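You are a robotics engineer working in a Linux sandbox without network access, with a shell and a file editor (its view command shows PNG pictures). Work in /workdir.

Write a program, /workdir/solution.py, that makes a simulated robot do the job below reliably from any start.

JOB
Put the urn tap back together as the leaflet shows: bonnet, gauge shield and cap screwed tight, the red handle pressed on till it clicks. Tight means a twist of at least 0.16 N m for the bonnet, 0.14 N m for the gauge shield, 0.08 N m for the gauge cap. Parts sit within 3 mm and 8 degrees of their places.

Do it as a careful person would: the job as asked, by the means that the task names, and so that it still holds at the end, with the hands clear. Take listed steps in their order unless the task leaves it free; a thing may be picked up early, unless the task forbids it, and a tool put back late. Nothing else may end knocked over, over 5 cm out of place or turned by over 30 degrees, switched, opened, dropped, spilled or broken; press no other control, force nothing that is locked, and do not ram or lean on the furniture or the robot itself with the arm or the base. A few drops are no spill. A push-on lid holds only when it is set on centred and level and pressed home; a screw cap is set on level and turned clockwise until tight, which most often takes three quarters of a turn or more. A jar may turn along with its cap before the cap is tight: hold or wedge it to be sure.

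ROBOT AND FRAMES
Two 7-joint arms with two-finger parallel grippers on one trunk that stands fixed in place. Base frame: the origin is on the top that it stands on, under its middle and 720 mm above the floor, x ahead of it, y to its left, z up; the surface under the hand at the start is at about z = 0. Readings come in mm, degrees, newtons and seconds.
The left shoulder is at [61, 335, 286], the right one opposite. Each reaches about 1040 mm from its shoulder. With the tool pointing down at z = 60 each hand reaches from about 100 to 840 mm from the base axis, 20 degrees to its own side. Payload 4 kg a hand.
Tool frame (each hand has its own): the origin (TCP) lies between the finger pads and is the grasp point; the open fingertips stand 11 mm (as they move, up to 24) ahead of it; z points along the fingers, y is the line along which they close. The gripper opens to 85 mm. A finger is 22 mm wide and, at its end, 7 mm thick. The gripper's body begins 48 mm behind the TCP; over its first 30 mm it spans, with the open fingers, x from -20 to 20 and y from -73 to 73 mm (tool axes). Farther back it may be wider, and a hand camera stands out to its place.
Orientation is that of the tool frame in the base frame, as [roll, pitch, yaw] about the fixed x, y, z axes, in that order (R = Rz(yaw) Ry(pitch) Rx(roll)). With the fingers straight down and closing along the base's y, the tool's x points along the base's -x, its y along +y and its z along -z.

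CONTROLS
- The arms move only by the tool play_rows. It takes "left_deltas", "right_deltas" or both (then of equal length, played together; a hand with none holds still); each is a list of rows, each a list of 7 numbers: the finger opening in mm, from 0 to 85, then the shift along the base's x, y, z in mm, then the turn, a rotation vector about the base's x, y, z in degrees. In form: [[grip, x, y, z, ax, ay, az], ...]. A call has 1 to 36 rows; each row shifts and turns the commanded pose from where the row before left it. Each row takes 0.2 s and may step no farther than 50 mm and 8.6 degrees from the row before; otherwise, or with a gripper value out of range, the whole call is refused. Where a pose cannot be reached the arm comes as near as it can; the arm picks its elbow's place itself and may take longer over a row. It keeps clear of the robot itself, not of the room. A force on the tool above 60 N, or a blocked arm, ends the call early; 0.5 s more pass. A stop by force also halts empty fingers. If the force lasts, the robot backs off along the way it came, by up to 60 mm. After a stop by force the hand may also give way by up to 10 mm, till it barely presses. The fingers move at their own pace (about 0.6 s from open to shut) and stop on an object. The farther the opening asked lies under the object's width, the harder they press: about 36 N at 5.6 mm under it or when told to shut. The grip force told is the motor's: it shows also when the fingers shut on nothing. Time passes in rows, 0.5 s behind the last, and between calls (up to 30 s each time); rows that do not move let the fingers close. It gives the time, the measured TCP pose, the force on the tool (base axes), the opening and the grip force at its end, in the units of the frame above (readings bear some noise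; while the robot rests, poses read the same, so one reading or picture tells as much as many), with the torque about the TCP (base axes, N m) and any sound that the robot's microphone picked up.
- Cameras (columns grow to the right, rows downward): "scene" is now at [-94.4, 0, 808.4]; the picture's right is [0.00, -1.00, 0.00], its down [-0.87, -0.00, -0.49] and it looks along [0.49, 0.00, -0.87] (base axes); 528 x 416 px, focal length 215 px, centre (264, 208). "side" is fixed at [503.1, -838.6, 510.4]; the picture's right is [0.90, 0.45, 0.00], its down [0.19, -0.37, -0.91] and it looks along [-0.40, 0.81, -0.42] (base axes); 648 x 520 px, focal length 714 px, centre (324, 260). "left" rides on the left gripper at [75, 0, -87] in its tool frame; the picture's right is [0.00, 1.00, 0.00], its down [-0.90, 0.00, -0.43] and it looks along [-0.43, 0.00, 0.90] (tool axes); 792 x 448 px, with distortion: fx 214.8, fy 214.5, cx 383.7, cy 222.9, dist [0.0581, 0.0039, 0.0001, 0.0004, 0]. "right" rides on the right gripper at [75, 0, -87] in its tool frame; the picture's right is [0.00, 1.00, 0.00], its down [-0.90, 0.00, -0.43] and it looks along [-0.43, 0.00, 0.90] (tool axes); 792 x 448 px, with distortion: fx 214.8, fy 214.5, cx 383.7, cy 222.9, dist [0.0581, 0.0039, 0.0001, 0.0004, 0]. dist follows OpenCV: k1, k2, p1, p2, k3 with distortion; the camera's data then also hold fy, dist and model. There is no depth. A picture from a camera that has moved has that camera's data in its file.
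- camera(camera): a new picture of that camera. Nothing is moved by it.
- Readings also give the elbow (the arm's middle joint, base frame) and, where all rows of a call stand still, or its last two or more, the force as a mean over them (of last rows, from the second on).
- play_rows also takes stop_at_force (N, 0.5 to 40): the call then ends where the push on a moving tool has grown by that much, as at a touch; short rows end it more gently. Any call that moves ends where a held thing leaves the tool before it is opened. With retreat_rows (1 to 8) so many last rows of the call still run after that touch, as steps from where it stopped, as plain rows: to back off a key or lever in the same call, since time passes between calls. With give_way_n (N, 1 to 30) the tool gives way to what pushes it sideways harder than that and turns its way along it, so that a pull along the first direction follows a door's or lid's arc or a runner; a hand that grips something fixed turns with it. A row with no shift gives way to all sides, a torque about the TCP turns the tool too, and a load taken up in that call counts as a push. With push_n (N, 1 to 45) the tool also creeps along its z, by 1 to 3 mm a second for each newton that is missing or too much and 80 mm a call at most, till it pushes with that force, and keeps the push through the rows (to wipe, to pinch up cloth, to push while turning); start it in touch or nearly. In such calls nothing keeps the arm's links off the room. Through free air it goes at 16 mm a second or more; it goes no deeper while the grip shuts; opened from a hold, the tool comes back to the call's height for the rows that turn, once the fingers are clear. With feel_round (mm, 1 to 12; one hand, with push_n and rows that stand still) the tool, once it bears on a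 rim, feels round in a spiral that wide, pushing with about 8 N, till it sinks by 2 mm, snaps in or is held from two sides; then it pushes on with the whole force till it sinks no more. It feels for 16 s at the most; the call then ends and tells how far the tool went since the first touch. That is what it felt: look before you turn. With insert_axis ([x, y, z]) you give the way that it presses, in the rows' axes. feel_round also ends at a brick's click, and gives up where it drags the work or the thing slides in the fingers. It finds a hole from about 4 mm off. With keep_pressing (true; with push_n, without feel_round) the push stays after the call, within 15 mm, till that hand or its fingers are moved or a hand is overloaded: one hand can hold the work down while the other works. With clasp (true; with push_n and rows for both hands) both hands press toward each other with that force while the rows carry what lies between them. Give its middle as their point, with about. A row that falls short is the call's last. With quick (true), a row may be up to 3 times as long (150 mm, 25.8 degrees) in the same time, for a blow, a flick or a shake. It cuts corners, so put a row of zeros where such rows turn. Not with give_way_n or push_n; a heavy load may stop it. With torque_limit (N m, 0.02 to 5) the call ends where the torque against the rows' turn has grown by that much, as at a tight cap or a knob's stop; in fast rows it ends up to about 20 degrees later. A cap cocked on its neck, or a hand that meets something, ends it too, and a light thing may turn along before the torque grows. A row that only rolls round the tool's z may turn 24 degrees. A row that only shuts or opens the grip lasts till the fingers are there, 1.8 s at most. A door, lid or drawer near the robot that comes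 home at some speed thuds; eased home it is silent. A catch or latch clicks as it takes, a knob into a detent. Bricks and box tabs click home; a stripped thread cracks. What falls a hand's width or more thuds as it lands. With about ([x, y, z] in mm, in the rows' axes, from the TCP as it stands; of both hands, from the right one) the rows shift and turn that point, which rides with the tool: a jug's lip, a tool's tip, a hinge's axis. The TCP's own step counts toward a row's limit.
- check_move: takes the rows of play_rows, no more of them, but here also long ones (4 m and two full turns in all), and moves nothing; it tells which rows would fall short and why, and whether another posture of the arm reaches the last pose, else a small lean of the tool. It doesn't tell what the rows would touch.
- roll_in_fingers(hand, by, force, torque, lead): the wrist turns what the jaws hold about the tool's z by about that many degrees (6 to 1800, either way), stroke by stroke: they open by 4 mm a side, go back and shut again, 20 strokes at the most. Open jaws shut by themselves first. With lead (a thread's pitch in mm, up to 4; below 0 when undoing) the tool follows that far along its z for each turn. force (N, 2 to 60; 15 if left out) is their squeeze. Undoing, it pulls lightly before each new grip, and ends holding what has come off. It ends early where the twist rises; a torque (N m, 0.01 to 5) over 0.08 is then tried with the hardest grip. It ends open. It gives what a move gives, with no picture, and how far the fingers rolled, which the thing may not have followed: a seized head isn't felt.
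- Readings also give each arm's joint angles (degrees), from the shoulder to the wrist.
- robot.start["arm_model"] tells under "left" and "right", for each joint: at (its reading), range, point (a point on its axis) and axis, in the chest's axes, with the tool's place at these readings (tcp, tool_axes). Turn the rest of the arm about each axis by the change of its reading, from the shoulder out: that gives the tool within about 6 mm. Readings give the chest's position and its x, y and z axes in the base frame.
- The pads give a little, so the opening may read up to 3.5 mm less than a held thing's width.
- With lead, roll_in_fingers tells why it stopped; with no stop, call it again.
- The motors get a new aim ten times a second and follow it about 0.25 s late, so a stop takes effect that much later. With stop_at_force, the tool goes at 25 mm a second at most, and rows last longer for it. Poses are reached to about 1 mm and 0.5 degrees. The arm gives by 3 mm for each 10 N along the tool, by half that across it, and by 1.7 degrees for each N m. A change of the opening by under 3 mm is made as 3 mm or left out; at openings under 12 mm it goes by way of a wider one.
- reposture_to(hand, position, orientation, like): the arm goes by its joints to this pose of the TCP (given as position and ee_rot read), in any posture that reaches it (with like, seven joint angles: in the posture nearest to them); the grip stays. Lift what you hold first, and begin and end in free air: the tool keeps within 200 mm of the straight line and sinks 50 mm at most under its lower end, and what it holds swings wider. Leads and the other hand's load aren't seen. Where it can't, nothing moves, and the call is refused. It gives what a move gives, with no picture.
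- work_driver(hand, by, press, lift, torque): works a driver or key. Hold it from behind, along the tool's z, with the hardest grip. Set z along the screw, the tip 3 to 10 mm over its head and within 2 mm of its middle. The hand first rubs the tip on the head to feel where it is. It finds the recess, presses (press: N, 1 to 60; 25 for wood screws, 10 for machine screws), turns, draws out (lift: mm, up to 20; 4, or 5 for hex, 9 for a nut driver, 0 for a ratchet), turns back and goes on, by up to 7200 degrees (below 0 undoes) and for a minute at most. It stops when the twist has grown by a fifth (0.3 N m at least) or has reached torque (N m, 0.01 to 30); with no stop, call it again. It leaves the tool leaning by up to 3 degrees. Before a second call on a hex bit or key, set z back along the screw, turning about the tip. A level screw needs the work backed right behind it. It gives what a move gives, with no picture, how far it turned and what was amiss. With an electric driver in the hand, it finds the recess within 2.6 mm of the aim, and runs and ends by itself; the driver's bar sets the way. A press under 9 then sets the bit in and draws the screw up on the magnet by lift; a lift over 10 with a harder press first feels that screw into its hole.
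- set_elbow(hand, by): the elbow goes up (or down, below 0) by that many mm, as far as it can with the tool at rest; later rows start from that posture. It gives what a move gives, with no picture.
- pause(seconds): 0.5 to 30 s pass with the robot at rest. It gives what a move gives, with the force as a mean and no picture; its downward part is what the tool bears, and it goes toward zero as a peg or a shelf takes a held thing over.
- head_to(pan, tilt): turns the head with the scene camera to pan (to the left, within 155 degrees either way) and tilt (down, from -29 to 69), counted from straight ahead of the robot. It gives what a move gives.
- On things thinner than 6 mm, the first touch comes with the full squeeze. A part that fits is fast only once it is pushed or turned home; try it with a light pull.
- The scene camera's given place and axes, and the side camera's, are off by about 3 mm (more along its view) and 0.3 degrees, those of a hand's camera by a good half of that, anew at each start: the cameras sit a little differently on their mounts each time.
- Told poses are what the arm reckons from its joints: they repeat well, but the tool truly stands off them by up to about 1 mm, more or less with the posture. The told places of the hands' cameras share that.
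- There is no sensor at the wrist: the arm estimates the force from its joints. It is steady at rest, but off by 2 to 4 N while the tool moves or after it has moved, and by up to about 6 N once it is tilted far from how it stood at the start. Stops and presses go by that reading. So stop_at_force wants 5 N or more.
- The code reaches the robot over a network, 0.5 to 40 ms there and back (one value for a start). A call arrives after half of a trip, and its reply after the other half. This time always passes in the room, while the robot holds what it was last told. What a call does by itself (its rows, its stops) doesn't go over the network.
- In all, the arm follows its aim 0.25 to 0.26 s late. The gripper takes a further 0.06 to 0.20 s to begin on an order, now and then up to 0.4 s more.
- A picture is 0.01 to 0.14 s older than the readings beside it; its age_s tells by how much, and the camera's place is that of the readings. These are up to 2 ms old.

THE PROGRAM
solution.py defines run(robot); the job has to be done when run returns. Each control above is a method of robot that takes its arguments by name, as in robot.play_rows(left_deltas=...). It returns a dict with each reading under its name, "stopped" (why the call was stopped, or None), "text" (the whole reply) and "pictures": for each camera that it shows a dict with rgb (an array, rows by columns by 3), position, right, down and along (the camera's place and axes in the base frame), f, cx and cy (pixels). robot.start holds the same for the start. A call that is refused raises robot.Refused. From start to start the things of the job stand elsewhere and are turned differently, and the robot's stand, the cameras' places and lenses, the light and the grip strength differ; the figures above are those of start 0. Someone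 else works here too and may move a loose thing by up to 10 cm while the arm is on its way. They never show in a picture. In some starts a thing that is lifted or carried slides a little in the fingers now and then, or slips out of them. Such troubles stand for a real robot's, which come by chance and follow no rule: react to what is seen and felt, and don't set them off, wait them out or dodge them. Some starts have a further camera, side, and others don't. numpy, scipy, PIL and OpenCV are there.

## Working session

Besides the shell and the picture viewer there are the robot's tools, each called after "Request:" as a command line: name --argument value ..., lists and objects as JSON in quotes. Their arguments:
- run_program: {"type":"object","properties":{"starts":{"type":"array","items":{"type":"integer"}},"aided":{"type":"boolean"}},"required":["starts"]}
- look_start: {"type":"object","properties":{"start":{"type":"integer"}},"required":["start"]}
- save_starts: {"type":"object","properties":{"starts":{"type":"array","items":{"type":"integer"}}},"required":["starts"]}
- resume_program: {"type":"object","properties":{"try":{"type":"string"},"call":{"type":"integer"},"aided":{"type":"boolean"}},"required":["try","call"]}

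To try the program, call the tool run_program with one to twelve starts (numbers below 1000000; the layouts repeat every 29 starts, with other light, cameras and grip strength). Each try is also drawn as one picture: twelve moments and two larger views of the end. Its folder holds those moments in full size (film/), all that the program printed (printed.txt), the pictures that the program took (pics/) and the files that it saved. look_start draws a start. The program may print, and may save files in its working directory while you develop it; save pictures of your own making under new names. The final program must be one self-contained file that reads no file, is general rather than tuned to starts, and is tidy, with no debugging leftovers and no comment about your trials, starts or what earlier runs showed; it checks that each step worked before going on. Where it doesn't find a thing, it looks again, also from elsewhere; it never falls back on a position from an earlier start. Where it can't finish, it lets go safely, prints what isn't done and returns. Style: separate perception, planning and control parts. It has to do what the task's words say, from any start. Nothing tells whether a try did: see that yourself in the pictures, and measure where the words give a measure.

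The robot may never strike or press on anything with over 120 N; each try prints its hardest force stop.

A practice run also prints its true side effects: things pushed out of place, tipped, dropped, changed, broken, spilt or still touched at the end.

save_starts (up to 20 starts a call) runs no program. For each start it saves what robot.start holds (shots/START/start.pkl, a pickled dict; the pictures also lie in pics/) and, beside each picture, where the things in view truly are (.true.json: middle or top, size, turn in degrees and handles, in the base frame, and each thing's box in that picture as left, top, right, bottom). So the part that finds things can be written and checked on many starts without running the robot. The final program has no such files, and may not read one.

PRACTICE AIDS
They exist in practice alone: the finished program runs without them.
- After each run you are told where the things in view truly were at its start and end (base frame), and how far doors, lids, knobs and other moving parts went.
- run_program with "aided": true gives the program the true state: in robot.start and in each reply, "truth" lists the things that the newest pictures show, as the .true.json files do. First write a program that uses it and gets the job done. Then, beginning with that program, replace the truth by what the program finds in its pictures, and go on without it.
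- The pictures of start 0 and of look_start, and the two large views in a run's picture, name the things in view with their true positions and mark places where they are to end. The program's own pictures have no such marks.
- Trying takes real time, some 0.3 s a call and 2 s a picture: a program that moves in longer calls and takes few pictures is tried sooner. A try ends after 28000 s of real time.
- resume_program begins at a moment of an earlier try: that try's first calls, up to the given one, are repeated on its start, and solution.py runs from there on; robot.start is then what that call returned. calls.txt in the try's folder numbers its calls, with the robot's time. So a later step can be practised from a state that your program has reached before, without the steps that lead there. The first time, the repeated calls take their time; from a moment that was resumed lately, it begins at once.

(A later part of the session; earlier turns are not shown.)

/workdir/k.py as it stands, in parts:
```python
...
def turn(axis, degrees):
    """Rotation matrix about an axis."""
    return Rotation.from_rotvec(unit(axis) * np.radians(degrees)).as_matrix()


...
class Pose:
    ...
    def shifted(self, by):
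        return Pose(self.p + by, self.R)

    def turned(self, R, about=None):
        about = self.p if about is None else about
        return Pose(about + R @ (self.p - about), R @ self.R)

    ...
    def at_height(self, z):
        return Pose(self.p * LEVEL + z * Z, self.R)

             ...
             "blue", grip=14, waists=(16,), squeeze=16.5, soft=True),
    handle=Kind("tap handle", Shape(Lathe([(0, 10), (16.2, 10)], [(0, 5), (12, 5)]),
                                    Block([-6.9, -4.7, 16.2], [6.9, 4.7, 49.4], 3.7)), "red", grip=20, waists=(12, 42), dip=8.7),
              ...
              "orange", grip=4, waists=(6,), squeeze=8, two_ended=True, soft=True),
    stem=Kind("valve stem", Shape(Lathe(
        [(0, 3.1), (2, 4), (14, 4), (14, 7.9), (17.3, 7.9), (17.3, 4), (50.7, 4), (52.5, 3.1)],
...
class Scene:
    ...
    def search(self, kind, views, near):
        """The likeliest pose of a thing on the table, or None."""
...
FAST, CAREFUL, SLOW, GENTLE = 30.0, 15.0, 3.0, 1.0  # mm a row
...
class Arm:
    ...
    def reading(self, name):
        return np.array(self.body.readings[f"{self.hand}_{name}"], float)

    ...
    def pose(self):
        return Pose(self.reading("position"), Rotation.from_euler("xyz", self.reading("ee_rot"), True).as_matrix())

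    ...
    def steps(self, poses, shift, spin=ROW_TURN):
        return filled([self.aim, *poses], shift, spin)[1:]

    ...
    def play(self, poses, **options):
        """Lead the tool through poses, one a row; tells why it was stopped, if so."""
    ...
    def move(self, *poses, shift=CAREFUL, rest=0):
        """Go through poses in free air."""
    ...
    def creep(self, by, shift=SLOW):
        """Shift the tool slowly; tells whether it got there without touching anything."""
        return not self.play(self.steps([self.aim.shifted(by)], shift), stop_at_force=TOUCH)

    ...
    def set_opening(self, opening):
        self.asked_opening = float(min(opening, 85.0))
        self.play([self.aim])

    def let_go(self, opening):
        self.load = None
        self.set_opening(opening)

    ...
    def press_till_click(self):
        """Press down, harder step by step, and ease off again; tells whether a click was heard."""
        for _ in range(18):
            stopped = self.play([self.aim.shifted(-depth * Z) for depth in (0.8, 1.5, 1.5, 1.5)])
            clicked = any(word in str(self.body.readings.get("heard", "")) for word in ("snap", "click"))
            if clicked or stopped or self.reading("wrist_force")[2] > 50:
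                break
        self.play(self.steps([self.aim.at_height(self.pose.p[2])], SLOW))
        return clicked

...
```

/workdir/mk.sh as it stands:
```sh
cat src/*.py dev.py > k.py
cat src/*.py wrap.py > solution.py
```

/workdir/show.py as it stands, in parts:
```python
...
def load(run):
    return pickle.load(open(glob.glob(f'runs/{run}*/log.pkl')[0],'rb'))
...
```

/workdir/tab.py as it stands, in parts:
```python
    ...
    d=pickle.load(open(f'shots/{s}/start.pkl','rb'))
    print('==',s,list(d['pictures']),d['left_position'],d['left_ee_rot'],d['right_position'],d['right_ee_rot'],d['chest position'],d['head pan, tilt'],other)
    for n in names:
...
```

```bash
cd /workdir && cat > t70.py <<'EOF'
import glob,re,sys
import numpy as np
for d in sorted(glob.glob('runs/03[4-9]_start*')):
    try: L=open(d+'/trace.txt').read().split('\n')
    except: continue
    on=False; seq=[]; head=''
    for l in L:
        if 'SIGHT_LOAD' in l and ' handle ' in l: head=re.search(r'held (\[.*?\])',l).group(1)+l[l.index('|'):]
        m=re.search(r'play \(4, array\(\[ ?-?0\. ?, +-?0\. ?, +-1\.5\]\)\)  -> \[(.*?)\] F \[(.*?)\] w (\S+) (\S+)',l)
        if m:
            p=np.array(m.group(1).split(),float); F=np.array(m.group(2).split(),float)
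            seq.append('%.1f:%.0f%s'%(p[2],F[2],'*' if 'snap' in l else '')); last=(p,F,m.group(3),m.group(4))
        elif seq:
            if len(seq)>2: print(d[5:],head[:110],'\n    ',' '.join(seq),last)
            seq=[]
EOF
python t70.py; python - <<'EOF'
import json
for t in json.load(open('/workdir/shots/24/pics/000_scene.true.json')) if __import__('os').path.exists('/workdir/shots/24/pics/000_scene.true.json') else []:
    if 'handle' in str(t): print(t)
EOF
ls shots/24/*
```

```text
034_start0 [-0.2  0.  44.1]| [265.   23.8 133.4] tilt 0 yaw -91 TRUE [265.0, 24.0, 134.0] tilt 0 (n335) 
     151.9:0 151.1:3 150.5:3 149.5:6 149.1:9 149.1:11 149.8:16* (array([265.5,  24.8, 149.8]), array([-0.9, -4.2, 16.2]), '10.1', '35.8')
034_start1 [ 0.2 -0.  44. ]| [230.9  59.3 133.2] tilt 0 yaw -91 TRUE [231.0, 59.0, 134.0] tilt 0 (n389) 
     151.6:5 151.0:6 150.5:9 149.9:12 149.4:14 150.5:19* (array([230.9,  58.9, 150.5]), array([-1.2,  4. , 19.3]), '10.0', '41.0')
034_start2 [ 0.8  0.  44.7]| [229.6 -11.4 132.6] tilt 0 yaw 89 TRUE [229.0, -11.0, 134.0] tilt 0 (n323) 
     152.0:2 151.0:4 150.8:5 150.5:7 149.9:11 149.6:16 149.4:19 149.5:21 150.4:30* (array([230.4, -11.3, 150.4]), array([-0.1, -5.4, 30.2]), '10.0', '39.6')
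034_start25 [ 0.3  0.  44.1]| [229.5 -10.5 132.8] tilt 0 yaw -91 TRUE [230.0, -11.0, 133.0] tilt 0 (n327) 
     151.6:3 151.0:5 150.3:7 149.9:10 149.6:12 150.4:18* (array([230.3, -10.9, 150.4]), array([-0.6,  3. , 17.5]), '10.0', '39.6')
034_start6 [ 0.5  0.  45.2]| [229.9  59.8 133.2] tilt 0 yaw 89 TRUE [231.0, 60.0, 133.0] tilt 0 (n590) 
     153.7:4 152.6:5 152.1:8 151.8:10 151.5:12 152.5:18* (array([229.6,  59.8, 152.5]), array([ 2. , -2.5, 18. ]), '9.9', '32.7')
039_start10 [-0.1  0.  44.7]| [231.  -10.9 133.9] tilt 0 yaw -91 TRUE [231.0, -11.0, 134.0] tilt 0 (n358) 
     152.3:2 152.2:4 151.3:5 150.9:8 150.6:10 150.9:16* (array([231.4, -11.4, 150.9]), array([-1.3,  1.7, 16.4]), '10.0', '33.9')
039_start11 [ 0.1 -0.  44. ]| [229.6  59.2 133.9] tilt 0 yaw -90 TRUE [230.0, 58.0, 134.0] tilt 0 (n342) 
     151.7:2 151.6:4 150.7:6 150.2:9 149.8:12 149.6:15 149.2:20 149.1:23 149.0:26 148.9:32 148.9:34 148.8:40 148.6:41 147.7:43 147.0:45* (array([230.3,  57.9, 147. ]), array([-1.9,  8.1, 44.8]), '9.9', '34.7')
039_start12 [ 0.6 -0.  44.8]| [264.5  95.6 133.2] tilt 0 yaw -91 TRUE [265.0, 95.0, 133.0] tilt 0 (n340) 
     152.7:2 151.9:6 151.3:9 151.1:10 150.5:12 151.5:19* (array([265.7,  94.6, 151.5]), array([-0.3,  1.3, 18.9]), '10.1', '34.9')
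039_start13 [-0.1  0.  43.8]| [229.9 -11.4 133. ] tilt 0 yaw -91 TRUE [230.0, -12.0, 133.0] tilt 0 (n433) 
     151.2:3 150.6:5 150.0:6 149.7:10 149.5:11 149.3:14 149.1:16 148.9:20 148.9:23 148.9:27 148.8:30 148.5:34 148.4:36 148.2:38 147.2:40 147.2:44 147.1:48 147.1:50 (array([230.5, -12.4, 147.1]), array([-1.1, 10.4, 50.2]), '9.9', '30.0')
039_start13 [ 0.5 -0.  44.7]| [230.7 -12.  133.7] tilt 0 yaw 89 TRUE [231.0, -12.0, 134.0] tilt 0 (n498) 
     152.7:1 151.4:4 151.1:5 150.8:8 150.6:10 150.3:16 150.1:17 150.1:19 150.0:22* (array([230.8, -11. , 150. ]), array([-2.3, -3.9, 22. ]), '9.9', '29.9')
039_start24 [-0.  -0.  43.5]| [160.2 200.8 133.7] tilt 0 yaw -91 TRUE [160.0, 201.0, 135.0] tilt 0 (n584) 
     151.6:-2 150.6:1 149.9:2 149.3:4 149.0:6 148.8:8 148.6:12 148.5:13 148.4:15 148.2:18 148.1:20 148.0:22 148.0:26 148.0:27 148.0:31 147.8:32 147.8:34 147.5:37 (array([159.4, 202.2, 147.5]), array([-1.3, -9.2, 37.4]), '9.9', '37.8')
039_start24 [ 0.7  0.  43.7]| [159.6 200.9 133.6] tilt 0 yaw -91 TRUE [160.0, 201.0, 134.0] tilt 0 (n643) 
     152.0:-0 151.1:2 150.5:3 150.1:5 149.9:8 149.7:10 149.3:13 149.1:14 149.1:16 148.9:19 148.8:21 148.4:23 148.3:26 148.3:28 148.3:31 148.2:33 148.1:36 147.9:38 (array([159.2, 201.9, 147.9]), array([-1.5, -7.9, 37.9]), '9.9', '37.4')
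039_start24 [-0.1  0.  43.5]| [159.4 200.7 132.2] tilt 0 yaw -91 TRUE [160.0, 202.0, 133.0] tilt 0 (n726) 
     150.1:2 149.8:4 149.4:6 149.2:8 149.0:9 148.9:13 148.8:15 148.7:16 148.6:20 148.5:22 148.4:23 148.4:27 148.2:28 148.2:32 148.1:33 147.5:36 147.2:38 147.2:40 (array([159.3, 202.3, 147.2]), array([  1.6, -12.9,  39.8]), '9.9', '38.1')
039_start24 [-0.2  0.  44.1]| [159.4 200.1 132.9] tilt 0 yaw -90 TRUE [160.0, 200.0, 133.0] tilt 0 (n792) 
     151.9:1 151.4:3 150.7:4 150.4:6 150.2:8 149.8:9 149.7:11 149.4:14 149.5:16 149.4:18 149.3:21 149.2:23 149.1:25 149.1:28 149.1:30 149.0:33 149.0:34 148.5:38 (array([159.3, 202.5, 148.5]), array([-1.2, -8.2, 37.6]), '9.9', '37.0')
039_start24 [-0.   0.  43.7]| [159.8 201.2 133.1] tilt 0 yaw -90 TRUE [160.0, 202.0, 134.0] tilt 0 (n851) 
     151.3:-1 150.5:2 150.1:3 149.7:5 149.5:7 149.1:10 149.0:12 148.9:14 148.7:17 148.6:19 148.5:20 148.4:24 148.4:25 148.3:29 148.2:31 148.2:35 148.1:36 147.8:38 (array([159.4, 202.4, 147.8]), array([-1.6, -9. , 37.7]), '9.9', '38.8')
039_start24 [ 0.   0.  43.9]| [159.9 200.6 133.5] tilt 0 yaw -91 TRUE [160.0, 201.0, 134.0] tilt 0 (n931) 
     151.5:-1 151.1:2 150.2:2 149.8:5 149.8:6 149.6:8 149.3:12 149.2:14 149.2:16 149.0:20 148.9:22 148.8:23 148.7:27 148.7:28 148.2:32 148.2:34 148.2:37 147.9:38 (array([159.1, 202.6, 147.9]), array([-0.6, -8.8, 38.5]), '9.9', '37.9')
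039_start24 [-0.1 -0.  43.8]| [158.9 201.3 133.6] tilt 0 yaw -90 TRUE [159.0, 202.0, 135.0] tilt 0 (n1011) 
     151.5:-1 150.6:1 149.9:3 149.4:5 149.2:6 149.0:8 148.8:10 148.5:13 148.4:15 148.3:16 148.2:20 148.1:22 148.0:24 148.0:28 148.0:29 147.7:33 147.6:34 147.2:37 (array([159.1, 202.5, 147.2]), array([ 0.3, -9.5, 36.9]), '9.9', '37.5')
039_start24 [-0.2  0.  43.9]| [160.1 200.5 132.8] tilt 0 yaw -90 TRUE [160.0, 200.0, 133.0] tilt 0 (n1091) 
     151.7:0 150.8:1 150.4:4 150.3:5 150.1:6 149.8:10 149.6:11 149.5:13 149.3:16 149.2:18 149.1:22 149.1:24 149.1:25 149.1:28 149.0:30 148.1:32 148.1:34 148.1:37 (array([157.8, 203.2, 148.1]), array([-3.5, -6.5, 36.9]), '9.9', '38.0')
039_start4 [ 0.3 -0.  45.3]| [230.6 -10.8 133.7] tilt 0 yaw -90 TRUE [231.0, -12.0, 134.0] tilt 0 (n372) 
     153.2:2 152.4:5 151.8:5 151.3:8 150.9:11 150.8:13 151.3:18* (array([230.6, -11.3, 151.3]), array([-3.6,  2.9, 18.5]), '10.1', '40.9')
039_start5 [ 0.3  0.  44.1]| [230.2  59.4 133. ] tilt 0 yaw -91 TRUE [230.0, 60.0, 134.0] tilt 0 (n362) 
     151.0:1 150.9:3 150.0:5 149.6:7 149.3:9 149.1:12 148.8:16 148.7:18 148.5:20 148.4:25* (array([230.4,  60.2, 148.4]), array([ 1.7, -5.4, 25. ]), '9.9', '36.2')
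039_start7 [-0.3  0.  44.1]| [229.9 -11.4 133.1] tilt 0 yaw -91 TRUE [229.0, -11.0, 133.0] tilt 0 (n352) 
     152.0:5 151.3:6 150.8:9 150.3:11 150.1:14 150.8:18* (array([230.6, -10.4, 150.8]), array([ 0.4, -3.5, 18. ]), '10.0', '33.7')
039_start8 [-0.6  0.  44.5]| [266.3  95.4 133.4] tilt 0 yaw 89 TRUE [266.0, 96.0, 134.0] tilt 0 (n301) 
     152.0:1 151.1:2 150.7:4 150.3:6 149.9:8 149.7:12 149.5:14 149.4:16 150.5:22* (array([265.8,  95.9, 150.5]), array([-0.1, -5.6, 21.7]), '9.9', '32.8')
039_start9 [ 0.2  0.  44.2]| [230.5 130.5 133.8] tilt 0 yaw -90 TRUE [230.0, 129.0, 135.0] tilt 0 (n418) 
     152.4:-0 151.4:3 150.2:4 149.7:9 149.5:13 149.2:17 150.1:24* (array([231. , 130.4, 150.1]), array([-2.4,  1.5, 24.3]), '10.1', '39.8')
shots/24/start.pkl

shots/24/pics:
000_left.json
000_left.png
000_left.true.json
000_right.json
000_right.png
000_right.true.json
000_scene.json
000_scene.png
000_scene.true.json
000_side.json
000_side.png
000_side.true.json
```

```bash
cd /workdir && grep -E "^(58[2-9]|590) " runs/039_start24/trace.txt | cut -c1-200; sed -n 583,587p runs/039_start24/calls.txt | cut -c1-200; python - <<'EOF'
import json
d=json.load(open('/workdir/shots/24/pics/000_side.true.json'))
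for t in (d if isinstance(d,list) else d.get('things',d)): print(t)
EOF
cat > pre3.py <<'EOF'
def go(job,robot):
    arm=job.arms['right']; arm.asked_opening=0; job.arm=arm
    def show(tag,pic=False):
        r=arm.body.readings
        s='%s p %s rot %s F %s M %s w %s %s'%(tag,arm.pose.p,np.array(r['right_ee_rot']),arm.reading('wrist_force'),r['right_moment'],r['right_width'],r.get('heard') or '')
        if pic:
            q=robot.camera(camera='right')
            s+=' '+str([(t['name'],t['centre'],t['tilt'],t.get('yaw',t.get('turn'))) for t in q['truth'] if t['name'] in('tap handle','valve stem','bonnet')])
        print(s); return 'snap' in s
    show('0',True)
    for i in range(12):
        arm.play([arm.aim.shifted(-d*Z) for d in (0.8,1.5,1.5,1.5)])
        if show('step',i%4==3): return
    arm.play(arm.steps([arm.aim.at_height(arm.pose.p[2])],SLOW)); show('eased',True)
    for n in (15,25,35,45):
        arm.play([arm.aim]*6,push_n=n,give_way_n=2); print(arm.body.readings['text'][-200:].replace('\n',' ')); arm.aim=arm.pose
        if show('push %d'%n,True): return
EOF
python mkres.py 39 24 584 pre3.py
```

```text
582  904.9 r play (7, array([ 0. ,  0. , -6.5])) {'stop_at_force': 6.0} -> [160.5 200.9 157.6] F [ 0.8 -0.6 -1.2] w 9.9 37.8 q [51, 52, -58, 78, 44, 74, -21]   
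583  905.8 r play (2, array([ 0. ,  0. , -5.2])) {'stop_at_force': 6.0} -> [160.2 200.9 152.5] F [ 0.2 -1.2 -2.6] w 9.9 37.8 q [51, 52, -58, 78, 44, 73, -21]   
584  905.8 PIC 91 right
584  905.8 E77 SIGHT_LOAD 1.1s handle slid False 0.83 0.71 held [-0.  -0.  43.5] ax [ -0.1  -0.  -57.3] | [160.2 200.8 133.7] tilt 0 yaw -91 TRUE [160.0, 201.0, 135.0] tilt 0 (n584)
585  908.4 r play (4, array([ 0. ,  0. , -1.5]))  -> [160.2 201.  151.6] F [-0.1 -1.6 -2. ] w 9.9 37.6 q [51, 52, -58, 78, 44, 73, -21]   
586  909.7 r play (4, array([ 0. ,  0. , -1.5]))  -> [160.1 201.  150.6] F [-0.5 -1.4  1.2] w 9.9 38.2 q [51, 52, -57, 78, 44, 73, -21]   
587  911.0 r play (4, array([ 0. ,  0. , -1.5]))  -> [159.9 201.1 149.9] F [-0.6 -1.4  2.1] w 9.9 37.7 q [51, 52, -57, 78, 44, 73, -22]   
588  912.3 r play (4, array([ 0. ,  0. , -1.5]))  -> [160.  201.5 149.3] F [-0.6 -1.9  3.9] w 9.9 37.5 q [51, 52, -57, 78, 44, 73, -22]   
589  913.7 r play (4, array([ 0. ,  0. , -1.5]))  -> [160.2 201.3 149. ] F [-1.2 -1.8  5.9] w 9.9 37.8 q [51, 52, -57, 79, 44, 73, -22]   
590  915.0 r play (4, array([ 0. ,  0. , -1.5]))  -> [160.  201.5 148.8] F [-0.6 -2.7  8.2] w 9.9 37.5 q [51, 52, -57, 78, 44, 73, -22]   
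583 905.8 s play_rows
584 905.9 s camera
585 908.4 s play_rows
586 909.7 s play_rows
587 911.0 s play_rows
{'name': 'seat cup', 'centre': [132.0, -18.0, 11.0], 'size': [21.0, 21.0, 22.0], 'yaw': 145.0, 'tilt': 0, 'foot_top_z': [0.0, 22.0], 'box': [385, 422, 406, 450]}
{'name': 'valve stem', 'centre': [39.0, 246.0, 26.0], 'size': [16.0, 16.0, 52.0], 'yaw': 163.0, 'tilt': 0, 'foot_top_z': [0.0, 53.0], 'box': [207, 332, 220, 371]}
{'name': 'valve spring', 'centre': [131.0, 40.0, 8.0], 'size': [15.0, 15.0, 16.0], 'yaw': -137.0, 'tilt': 0, 'foot_top_z': [0.0, 16.0], 'box': [356, 405, 370, 424]}
{'name': 'gauge seal', 'centre': [66.0, -25.0, 4.0], 'size': [14.0, 14.0, 8.0], 'yaw': -141.0, 'tilt': 0, 'foot_top_z': [0.0, 8.0], 'box': [340, 458, 355, 473]}
{'name': 'sight tube', 'centre': [191.0, 346.0, 54.0], 'size': [14.0, 14.0, 100.0], 'yaw': -77.0, 'tilt': 0, 'foot_top_z': [4.0, 104.0], 'box': [275, 255, 286, 312]}
{'name': 'bonnet', 'centre': [-13.0, 210.0, 21.0], 'size': [41.0, 41.0, 41.0], 'yaw': 166.0, 'tilt': 0, 'foot_top_z': [0.0, 41.0], 'box': [168, 356, 203, 386]}
{'name': 'tap handle', 'centre': [306.0, 489.0, 9.0], 'size': [21.0, 20.0, 50.0], 'yaw': 15.0, 'tilt': 99, 'foot_top_z': [-5.0, 23.0], 'box': [286, 267, 313, 286]}
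{'name': 'gauge shield', 'centre': [-6.0, 434.0, 14.0], 'size': [32.0, 32.0, 96.0], 'yaw': -93.0, 'tilt': 93, 'foot_top_z': [-4.0, 32.0], 'box': [118, 298, 153, 340]}
{'name': 'gauge cap', 'centre': [197.0, -50.0, 8.0], 'size': [32.0, 32.0, 15.0], 'yaw': 136.0, 'tilt': 0, 'foot_top_z': [0.0, 15.0], 'box': [447, 422, 479, 450]}
{'name': 'leaflet', 'centre': [383.0, 139.0, 133.0], 'size': [420.0, 193.0, 265.0], 'yaw': -91.0, 'tilt': 0, 'foot_top_z': [0.0, 265.0], 'box': [335, 136, 648, 426]}
{'name': 'spacer bush', 'centre': [265.0, -191.0, 8.0], 'size': [24.0, 24.0, 16.0], 'yaw': -91.0, 'tilt': 0, 'foot_top_z': [0.0, 16.0]}
{'name': 'wash jet', 'centre': [197.0, -198.0, 17.0], 'size': [18.0, 18.0, 22.0], 'yaw': -91.0, 'tilt': 0, 'foot_top_z': [6.0, 28.0]}
{'name': 'thrust washer', 'centre': [264.0, -256.0, 3.0], 'size': [34.0, 34.0, 6.0], 'yaw': -91.0, 'tilt': 0, 'foot_top_z': [0.0, 6.0]}
{'name': 'wash jet', 'centre': [152.0, -197.0, 17.0], 'size': [18.0, 18.0, 22.0], 'yaw': -91.0, 'tilt': 0, 'foot_top_z': [6.0, 28.0], 'box': [534, 506, 557, 520]}
{'name': 'wash jet', 'centre': [196.0, -242.0, 17.0], 'size': [18.0, 18.0, 22.0], 'yaw': -91.0, 'tilt': 0, 'foot_top_z': [6.0, 28.0]}
{'name': 'draining block', 'centre': [185.0, 370.0, 9.0], 'size': [100.0, 40.0, 18.0], 'yaw': -77.0, 'tilt': 0, 'foot_top_z': [0.0, 18.0], 'box': [266, 297, 300, 329]}
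```

Request:
resume_program --try "039_start24" --call 584 --aided true

```text
start 24: the program ran to its end; ended at 931 s after 26 calls; force stops 0; side effects: tap handle is still touched; picture: runs/040_start24/film.png
truly, at the start (base frame, mm): seat cup middle [132.0, -18.0, 11.0], turned 145.0 degrees; valve stem middle [39.0, 246.0, 26.0], turned 163.0 degrees; valve spring middle [131.0, 40.0, 8.0], turned -137.0 degrees; gauge seal middle [66.0, -25.0, 4.0], turned -141.0 degrees; sight tube middle [191.0, 346.0, 54.0], turned -77.0 degrees; bonnet middle [-13.0, 210.0, 21.0], turned 166.0 degrees; tap handle middle [306.0, 489.0, 9.0], turned 15.0 degrees; gauge shield middle [-6.0, 434.0, 14.0], turned -93.0 degrees; gauge cap middle [197.0, -50.0, 8.0], turned 136.0 degrees; leaflet middle [383.0, 139.0, 133.0], turned -91.0 degrees; spacer bush middle [265.0, -191.0, 8.0], turned -91.0 degrees; wash jet middle [197.0, -198.0, 17.0], turned -91.0 degrees; thrust washer middle [264.0, -256.0, 3.0], turned -91.0 degrees; wash jet middle [152.0, -197.0, 17.0], turned -91.0 degrees; wash jet middle [196.0, -242.0, 17.0], turned -91.0 degrees; draining block middle [185.0, 370.0, 9.0], turned -77.0 degrees
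truly, at the end (base frame, mm): seat cup middle [160.0, 201.0, 68.0], turned 135.0 degrees; valve stem middle [160.0, 202.0, 90.0], turned 115.0 degrees; valve spring middle [160.0, 201.0, 89.0], turned -139.0 degrees; gauge seal middle [66.0, -25.0, 4.0], turned -141.0 degrees; sight tube middle [191.0, 346.0, 54.0], turned -77.0 degrees; bonnet middle [159.0, 201.0, 85.0], turned 120.0 degrees; tap handle middle [159.0, 202.0, 130.0], turned -90.0 degrees; gauge shield middle [-6.0, 434.0, 14.0], turned -93.0 degrees; gauge cap middle [197.0, -50.0, 8.0], turned 136.0 degrees; draining block middle [185.0, 370.0, 9.0], turned -77.0 degrees; leaflet middle [378.0, 127.0, 133.0], turned -88.0 degrees; folded blue t-shirt middle [89.0, 754.0, 31.0], turned -89.0 degrees; folded blue t-shirt middle [90.0, 746.0, 10.0], turned -92.0 degrees; wash jet middle [152.0, -197.0, 17.0], turned -91.0 degrees; wash jet middle [197.0, -198.0, 17.0], turned -91.0 degrees; wash jet middle [107.0, -197.0, 17.0], turned -91.0 degrees
.21, 0.17] w 9.9 
step p [159.8 201.5 148.2] rot [179.9   0.   89.6] F [-0.2 -4.9 18.5] M [0.04, 0.22, 0.18] w 9.9 
step p [159.8 201.5 148.1] rot [179.8   0.   89.6] F [ 0.  -5.4 20.5] M [0.0, 0.26, 0.18] w 9.9 
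step p [159.8 201.6 148. ] rot [179.8   0.   89.6] F [ 0.1 -6.  22.1] M [-0.01, 0.27, 0.17] w 9.9  [('valve stem', [160.0, 202.0, 90.0], 0, 116.0), ('bonnet', [159.0, 201.0, 85.0], 0, 120.0), ('tap handle', [160.0, 202.0, 130.0], 0, -90.0)]
eased p [160.1 200.8 149.4] rot [180.    0.   89.6] F [ 0.4 -0.6  2.9] M [0.19, 0.25, 0.17] w 9.9  [('valve stem', [160.0, 201.0, 91.0], 0, 116.0), ('bonnet', [159.0, 201.0, 85.0], 0, 120.0), ('tap handle', [160.0, 201.0, 132.0], 0, -90.0)]
, -210.0] chest position: [-0.1, 0.1, 285.9] chest axes: [[1.0, 0.0, 0.0001], [0.0, 1.0, 0.0001], [-0.0001, -0.0001, 1.0]] head pan, tilt: [51.8, 68.8] hardest press of base, trunk or arm so far: 36 N
push 15 p [159.6 201.4 148.4] rot [179.7   0.3  89. ] F [ 0.9 -1.7 14.5] M [-0.04, 0.23, -0.08] w 9.9  [('valve stem', [160.0, 202.0, 90.0], 0, 115.0), ('bonnet', [159.0, 201.0, 85.0], 0, 120.0), ('tap handle', [160.0, 202.0, 131.0], 0, -91.0)]
, -210.0] chest position: [-0.1, 0.1, 285.9] chest axes: [[1.0, 0.0, 0.0001], [0.0, 1.0, 0.0002], [-0.0001, -0.0002, 1.0]] head pan, tilt: [51.8, 68.8] hardest press of base, trunk or arm so far: 36 N
push 25 p [159.2 201.7 148. ] rot [179.3   0.1  89.5] F [ 1.1 -2.3 25.9] M [-0.2, 0.34, -0.04] w 9.9  [('valve stem', [160.0, 202.0, 90.0], 1, 115.0), ('bonnet', [159.0, 201.0, 85.0], 0, 120.0), ('tap handle', [159.0, 202.0, 130.0], 1, -90.0)]
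, -210.0] chest position: [-0.1, 0.0, 285.9] chest axes: [[1.0, 0.0, 0.0002], [0.0, 1.0, 0.0002], [-0.0002, -0.0002, 1.0]] head pan, tilt: [51.8, 68.8] hardest press of base, trunk or arm so far: 36 N
push 35 p [159.3 201.4 147.9] rot [179.3  -0.4  89.4] F [ 1.3 -0.9 32.9] M [-0.17, 0.43, -0.02] w 9.9  [('valve stem', [160.0, 202.0, 90.0], 0, 115.0), ('bonnet', [159.0, 201.0, 85.0], 0, 120.0), ('tap handle', [159.0, 202.0, 130.0], 1, -91.0)]
, -210.0] chest position: [-0.2, 0.0, 285.9] chest axes: [[1.0, 0.0, 0.0002], [0.0, 1.0, 0.0003], [-0.0002, -0.0003, 1.0]] head pan, tilt: [51.8, 68.8] hardest press of base, trunk or arm so far: 36 N
push 45 p [159.  201.6 146.9] rot [179.3  -0.8  89.7] F [ 2.2 -0.7 45.9] M [-0.11, 0.51, 0.17] w 9.9  [('valve stem', [160.0, 202.0, 90.0], 0, 115.0), ('bonnet', [159.0, 201.0, 85.0], 0, 120.0), ('tap handle', [159.0, 202.0, 130.0], 1, -90.0)]
calls 26 t 930.7 cpu 1
```

```bash
cd /workdir && cat > t71.py <<'EOF'
import pickle,glob
for d in sorted(glob.glob('runs/03[49]_start*')):
    try: R=pickle.load(open(d+'/rec.pkl','rb'))
    except Exception as e: continue
    out=[]
    for e in R['events']:
        if e['what']=='sight_target' and e['args'][0]==('step','handle'):
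            t=e['truth']; out.append((t['tap handle']['yaw'],t['valve stem']['yaw'],t['valve stem']['centre'][2],t['bonnet']['centre'][2]))
    print(d,out)
EOF
python t71.py
```

```text
runs/034_start0 [(-91.0, -39.0, 92.0, 85.0)]
runs/034_start1 [(-91.0, -23.0, 92.0, 85.0)]
runs/034_start2 [(89.0, 90.0, 92.0, 85.0)]
runs/034_start24 []
runs/034_start25 [(-91.0, 144.0, 92.0, 85.0)]
runs/034_start6 [(-91.0, 25.0, 92.0, 85.0)]
runs/039_start10 [(-90.0, 158.0, 92.0, 85.0)]
runs/039_start11 [(-91.0, -43.0, 92.0, 85.0)]
runs/039_start13 [(-91.0, 152.0, 92.0, 85.0), (89.0, 152.0, 92.0, 85.0)]
runs/039_start24 [(-91.0, 117.0, 92.0, 85.0), (-90.0, 115.0, 92.0, 85.0), (-90.0, 114.0, 92.0, 85.0), (-91.0, 114.0, 92.0, 85.0), (-91.0, 117.0, 92.0, 85.0), (-90.0, 118.0, 92.0, 85.0), (-91.0, 119.0, 92.0, 85.0), (-91.0, 119.0, 92.0, 85.0), (-90.0, 127.0, 92.0, 85.0)]
runs/039_start4 [(-90.0, 104.0, 92.0, 85.0)]
runs/039_start5 [(-90.0, 28.0, 92.0, 85.0)]
runs/039_start7 [(-91.0, 135.0, 92.0, 85.0)]
runs/039_start8 [(89.0, 3.0, 92.0, 85.0)]
runs/039_start9 [(-91.0, 173.0, 92.0, 85.0)]
```

```bash
cd /workdir && cat > pre3.py <<'EOF'
def go(job,robot):
    arm=job.arms['right']; arm.asked_opening=0; job.arm=arm
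    def show(tag):
        r=arm.body.readings
        s='%s p %s F %s w %s %s %s'%(tag,arm.pose.p,arm.reading('wrist_force'),r['right_width'],r.get('heard') or '',r['stopped'] or '')
        print(s); return 'snap' in s
    p0=arm.aim
    arm.play([arm.aim]*6,push_n=25); arm.aim=arm.pose
    if show('push25'): return
    a=arm.aim
    arm.play([a.turned(turn(Z,d)) for d in (2,4,6,4,2,0,-2,-4,-6,-4,-2,0)],push_n=25); arm.aim=arm.pose
    if show('twist'): return
    arm.move(p0)
    arm.play([arm.aim]*3,push_n=35,feel_round=1.5); arm.aim=arm.pose
    if show('feel'): return
    arm.move(p0)
    arm.let_go(24); arm.move(p0.shifted(35*Z)); arm.set_opening(0)
    arm.creep(-12*Z); show('touch')
    arm.play([arm.aim]*6,push_n=30); arm.aim=arm.pose
    if show('top 30'): return
    arm.play([arm.aim]*6,push_n=45); arm.aim=arm.pose
    if show('top 45'): return
EOF
python mkres.py 39 24 584 pre3.py
```

```text
(no output)
```

Request:
resume_program --try "039_start24" --call 584 --aided true

```text
start 24: the program ran to its end; ended at 914 s after 5 calls; force stops 0; side effects: tap handle is still touched; picture: runs/041_start24/film.png
truly, at the start (base frame, mm): seat cup middle [132.0, -18.0, 11.0], turned 145.0 degrees; valve stem middle [39.0, 246.0, 26.0], turned 163.0 degrees; valve spring middle [131.0, 40.0, 8.0], turned -137.0 degrees; gauge seal middle [66.0, -25.0, 4.0], turned -141.0 degrees; sight tube middle [191.0, 346.0, 54.0], turned -77.0 degrees; bonnet middle [-13.0, 210.0, 21.0], turned 166.0 degrees; tap handle middle [306.0, 489.0, 9.0], turned 15.0 degrees; gauge shield middle [-6.0, 434.0, 14.0], turned -93.0 degrees; gauge cap middle [197.0, -50.0, 8.0], turned 136.0 degrees; leaflet middle [383.0, 139.0, 133.0], turned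 -91.0 degrees; spacer bush middle [265.0, -191.0, 8.0], turned -91.0 degrees; wash jet middle [197.0, -198.0, 17.0], turned -91.0 degrees; thrust washer middle [264.0, -256.0, 3.0], turned -91.0 degrees; wash jet middle [152.0, -197.0, 17.0], turned -91.0 degrees; wash jet middle [196.0, -242.0, 17.0], turned -91.0 degrees; draining block middle [185.0, 370.0, 9.0], turned -77.0 degrees
truly, at the end (base frame, mm): gauge seal middle [66.0, -25.0, 4.0], turned -141.0 degrees; sight tube middle [191.0, 346.0, 54.0], turned -77.0 degrees; bonnet middle [159.0, 201.0, 85.0], turned 120.0 degrees; tap handle middle [160.0, 202.0, 132.0], turned -91.0 degrees; gauge shield middle [-6.0, 434.0, 14.0], turned -93.0 degrees; gauge cap middle [197.0, -50.0, 8.0], turned 136.0 degrees; draining block middle [185.0, 370.0, 9.0], turned -77.0 degrees; leaflet middle [378.0, 127.0, 133.0], turned -88.0 degrees; folded blue t-shirt middle [89.0, 754.0, 31.0], turned -89.0 degrees; folded blue t-shirt middle [90.0, 746.0, 10.0], turned -92.0 degrees; wash jet middle [152.0, -197.0, 17.0], turned -91.0 degrees; wash jet middle [197.0, -198.0, 17.0], turned -91.0 degrees; wash jet middle [107.0, -197.0, 17.0], turned -91.0 degrees; spacer bush middle [265.0, -191.0, 8.0], turned -91.0 degrees; jet block middle [151.0, -219.0, 8.0], turned -91.0 degrees
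push25 p [159.8 201.6 148. ] F [-0.6 -6.7 26.3] w 9.9  
twist p [159.3 201.7 148. ] F [-1.9 -5.1 23.8] w 9.9  
Traceback (most recent call last):
  File "solution.py", line 2040, in run
    _run(_Proxy(robot))
    ~~~~^^^^^^^^^^^^^^^
  File "solution.py", line 2059, in _run
    go(job,robot)
    ~~^^^^^^^^^^^
  File "solution.py", line 2072, in go
    arm.move(p0)
    ~~~~~~~~^^^^
  File "solution.py", line 1517, in move
    raise Trouble("the hand is held back on its way")
<run_path>.Trouble: the hand is held back on its way

calls 5 t 914.0 cpu 0
```

```bash
cd /workdir && cut -c1-220 runs/041_start24/trace.txt | head -8
```

```text
  1  907.6 r play (6, array([0., 0., 0.])) {'push_n': 25} -> [159.8 201.6 148. ] F [-0.6 -6.7 26.3] w 9.9 37.7 q [52, 52, -57, 79, 44, 73, -22]   
  2  910.5 r play (12, array([0., 0., 0.])) {'push_n': 25} -> [159.3 201.7 148. ] F [-1.9 -5.1 23.8] w 9.9 37.8 q [52, 52, -56, 79, 44, 72, -22]   
  3  911.3 r play (1, array([ 0.9, -0.8,  4.7]))  -> [160.3 201.5 148.2] F [ 0.5 -2.5 16.6] w 9.9 37.9 q [51, 52, -56, 79, 43, 72, -21]   
  4  912.8 r play (5, array([0., 0., 0.]))  -> [160.2 201.6 148.2] F [ 0.2 -2.4 16.5] w 9.9 37.9 q [51, 52, -56, 79, 43, 72, -21]   
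  5  914.0 r play (2, array([ 0. ,  0.7, -4.5])) {'stop_at_force': 6.0} -> [159.9 201.5 149.4] F [-0.5 -1.9  2.8] w 9.9 38.3 q [52, 52, -56, 79, 43, 72, -21] stopped in row 2 (right hand): the force on the tool changed b
  5  914.0 Traceback (most recent call last):
  File "solution.py", line 2040, in run
    _run(_Proxy(robot))
```

```bash
cd /workdir && cat > pre3.py <<'EOF'
def go(job,robot):
    arm=job.arms['right']; arm.asked_opening=0; job.arm=arm
    def show(tag):
        r=arm.body.readings
        s='%s p %s F %s w %s %s %s'%(tag,arm.pose.p,arm.reading('wrist_force'),r['right_width'],r.get('heard') or '',(r['stopped'] or '')[:40])
        print(s); return 'snap' in s
    p0=arm.aim
    arm.let_go(24); arm.move(p0.shifted(35*Z)); arm.set_opening(0)
    arm.creep(-12*Z); show('touch')
    for n in (10,20,30,45):
        arm.play([arm.aim]*6,push_n=n)
        if show('top %d'%n): return
EOF
python mkres.py 39 24 584 pre3.py
```

```text
(no output)
```

Request:
resume_program --try "039_start24" --call 584

```text
start 24: the program ran to its end; ended at 914 s after 6 calls; force stops 0; side effects: tap handle is still touched; picture: runs/042_start24/film.png
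truly, at the start (base frame, mm): seat cup middle [132.0, -18.0, 11.0], turned 145.0 degrees; valve stem middle [39.0, 246.0, 26.0], turned 163.0 degrees; valve spring middle [131.0, 40.0, 8.0], turned -137.0 degrees; gauge seal middle [66.0, -25.0, 4.0], turned -141.0 degrees; sight tube middle [191.0, 346.0, 54.0], turned -77.0 degrees; bonnet middle [-13.0, 210.0, 21.0], turned 166.0 degrees; tap handle middle [306.0, 489.0, 9.0], turned 15.0 degrees; gauge shield middle [-6.0, 434.0, 14.0], turned -93.0 degrees; gauge cap middle [197.0, -50.0, 8.0], turned 136.0 degrees; leaflet middle [383.0, 139.0, 133.0], turned -91.0 degrees; spacer bush middle [265.0, -191.0, 8.0], turned -91.0 degrees; wash jet middle [197.0, -198.0, 17.0], turned -91.0 degrees; thrust washer middle [264.0, -256.0, 3.0], turned -91.0 degrees; wash jet middle [152.0, -197.0, 17.0], turned -91.0 degrees; wash jet middle [196.0, -242.0, 17.0], turned -91.0 degrees; draining block middle [185.0, 370.0, 9.0], turned -77.0 degrees
truly, at the end (base frame, mm): gauge seal middle [66.0, -25.0, 4.0], turned -141.0 degrees; sight tube middle [191.0, 346.0, 54.0], turned -77.0 degrees; bonnet middle [159.0, 201.0, 85.0], turned 120.0 degrees; tap handle middle [160.0, 202.0, 132.0], turned -89.0 degrees; gauge shield middle [-6.0, 434.0, 14.0], turned -93.0 degrees; gauge cap middle [197.0, -50.0, 8.0], turned 136.0 degrees; draining block middle [185.0, 370.0, 9.0], turned -77.0 degrees; leaflet middle [378.0, 127.0, 133.0], turned -88.0 degrees; folded blue t-shirt middle [89.0, 754.0, 31.0], turned -89.0 degrees; folded blue t-shirt middle [90.0, 746.0, 10.0], turned -92.0 degrees; wash jet middle [152.0, -197.0, 17.0], turned -91.0 degrees; wash jet middle [197.0, -198.0, 17.0], turned -91.0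 degrees; wash jet middle [107.0, -197.0, 17.0], turned -91.0 degrees; spacer bush middle [265.0, -191.0, 8.0], turned -91.0 degrees
touch p [159.8 201.5 181.4] F [-0.9 -0.3  0.1] w 0.0  stopped in row 4 (right hand): the force
top 10 p [160.2 201.4 179.5] F [-0.2 -1.1 10.2] w 0.0  
top 20 p [159.5 201.7 180.2] F [ 0.8 -1.8 21. ] w 0.0 snap 
calls 6 t 914.0 cpu 0
```

```bash
cd /workdir && grep -l hardest runs/03*/* 2>/dev/null | head; ls runs/039_start24; cat > t72.py <<'EOF'
import pickle,glob,sys
import numpy as np
for d in sorted(glob.glob('runs/%s_start*'%sys.argv[1])):
    try: R=pickle.load(open(d+'/rec.pkl','rb'))
    except Exception as e: continue
    last={}
    for p in R['pics']:
        for t in p['truth'] or []:
            if t['name'] in('seat cup','valve stem','valve spring','bonnet','tap handle','gauge seal','sight tube','gauge shield','gauge cap'): continue
            c=np.array(t['centre']); L=last.setdefault(t['name'],[])
            if not any(np.abs(c-o).max()<2.5 for o,_ in L):
                if L and p['n']>60: print(d,p['n'],t['name'],c,'was',[(o.tolist(),n) for o,n in L][-2:])
                L.append((c,p['n']))
            else:
                for i,(o,_) in enumerate(L):
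                    if np.abs(c-o).max()<2.5: L[i]=(o,p['n'])
EOF
python t72.py '03[49]'
```

```text
calls.txt
film
film.png
pics
printed.txt
rec.pkl
solution.py
trace.txt
runs/034_start25 556 wash jet [ 177. -453.   17.] was [([222.0, -453.0, 17.0], 352), ([178.0, -409.0, 17.0], 556)]
runs/039_start11 150 wash jet [ 177. -382.   17.] was [([222.0, -339.0, 17.0], 150), ([177.0, -338.0, 17.0], 150)]
runs/039_start13 127 wash jet [ 177. -453.   17.] was [([222.0, -453.0, 17.0], 29), ([178.0, -409.0, 17.0], 127)]
runs/039_start24 571 leaflet [378. 127. 133.] was [([435.0, -498.0, 133.0], 514), ([383.0, 139.0, 133.0], 504)]
```

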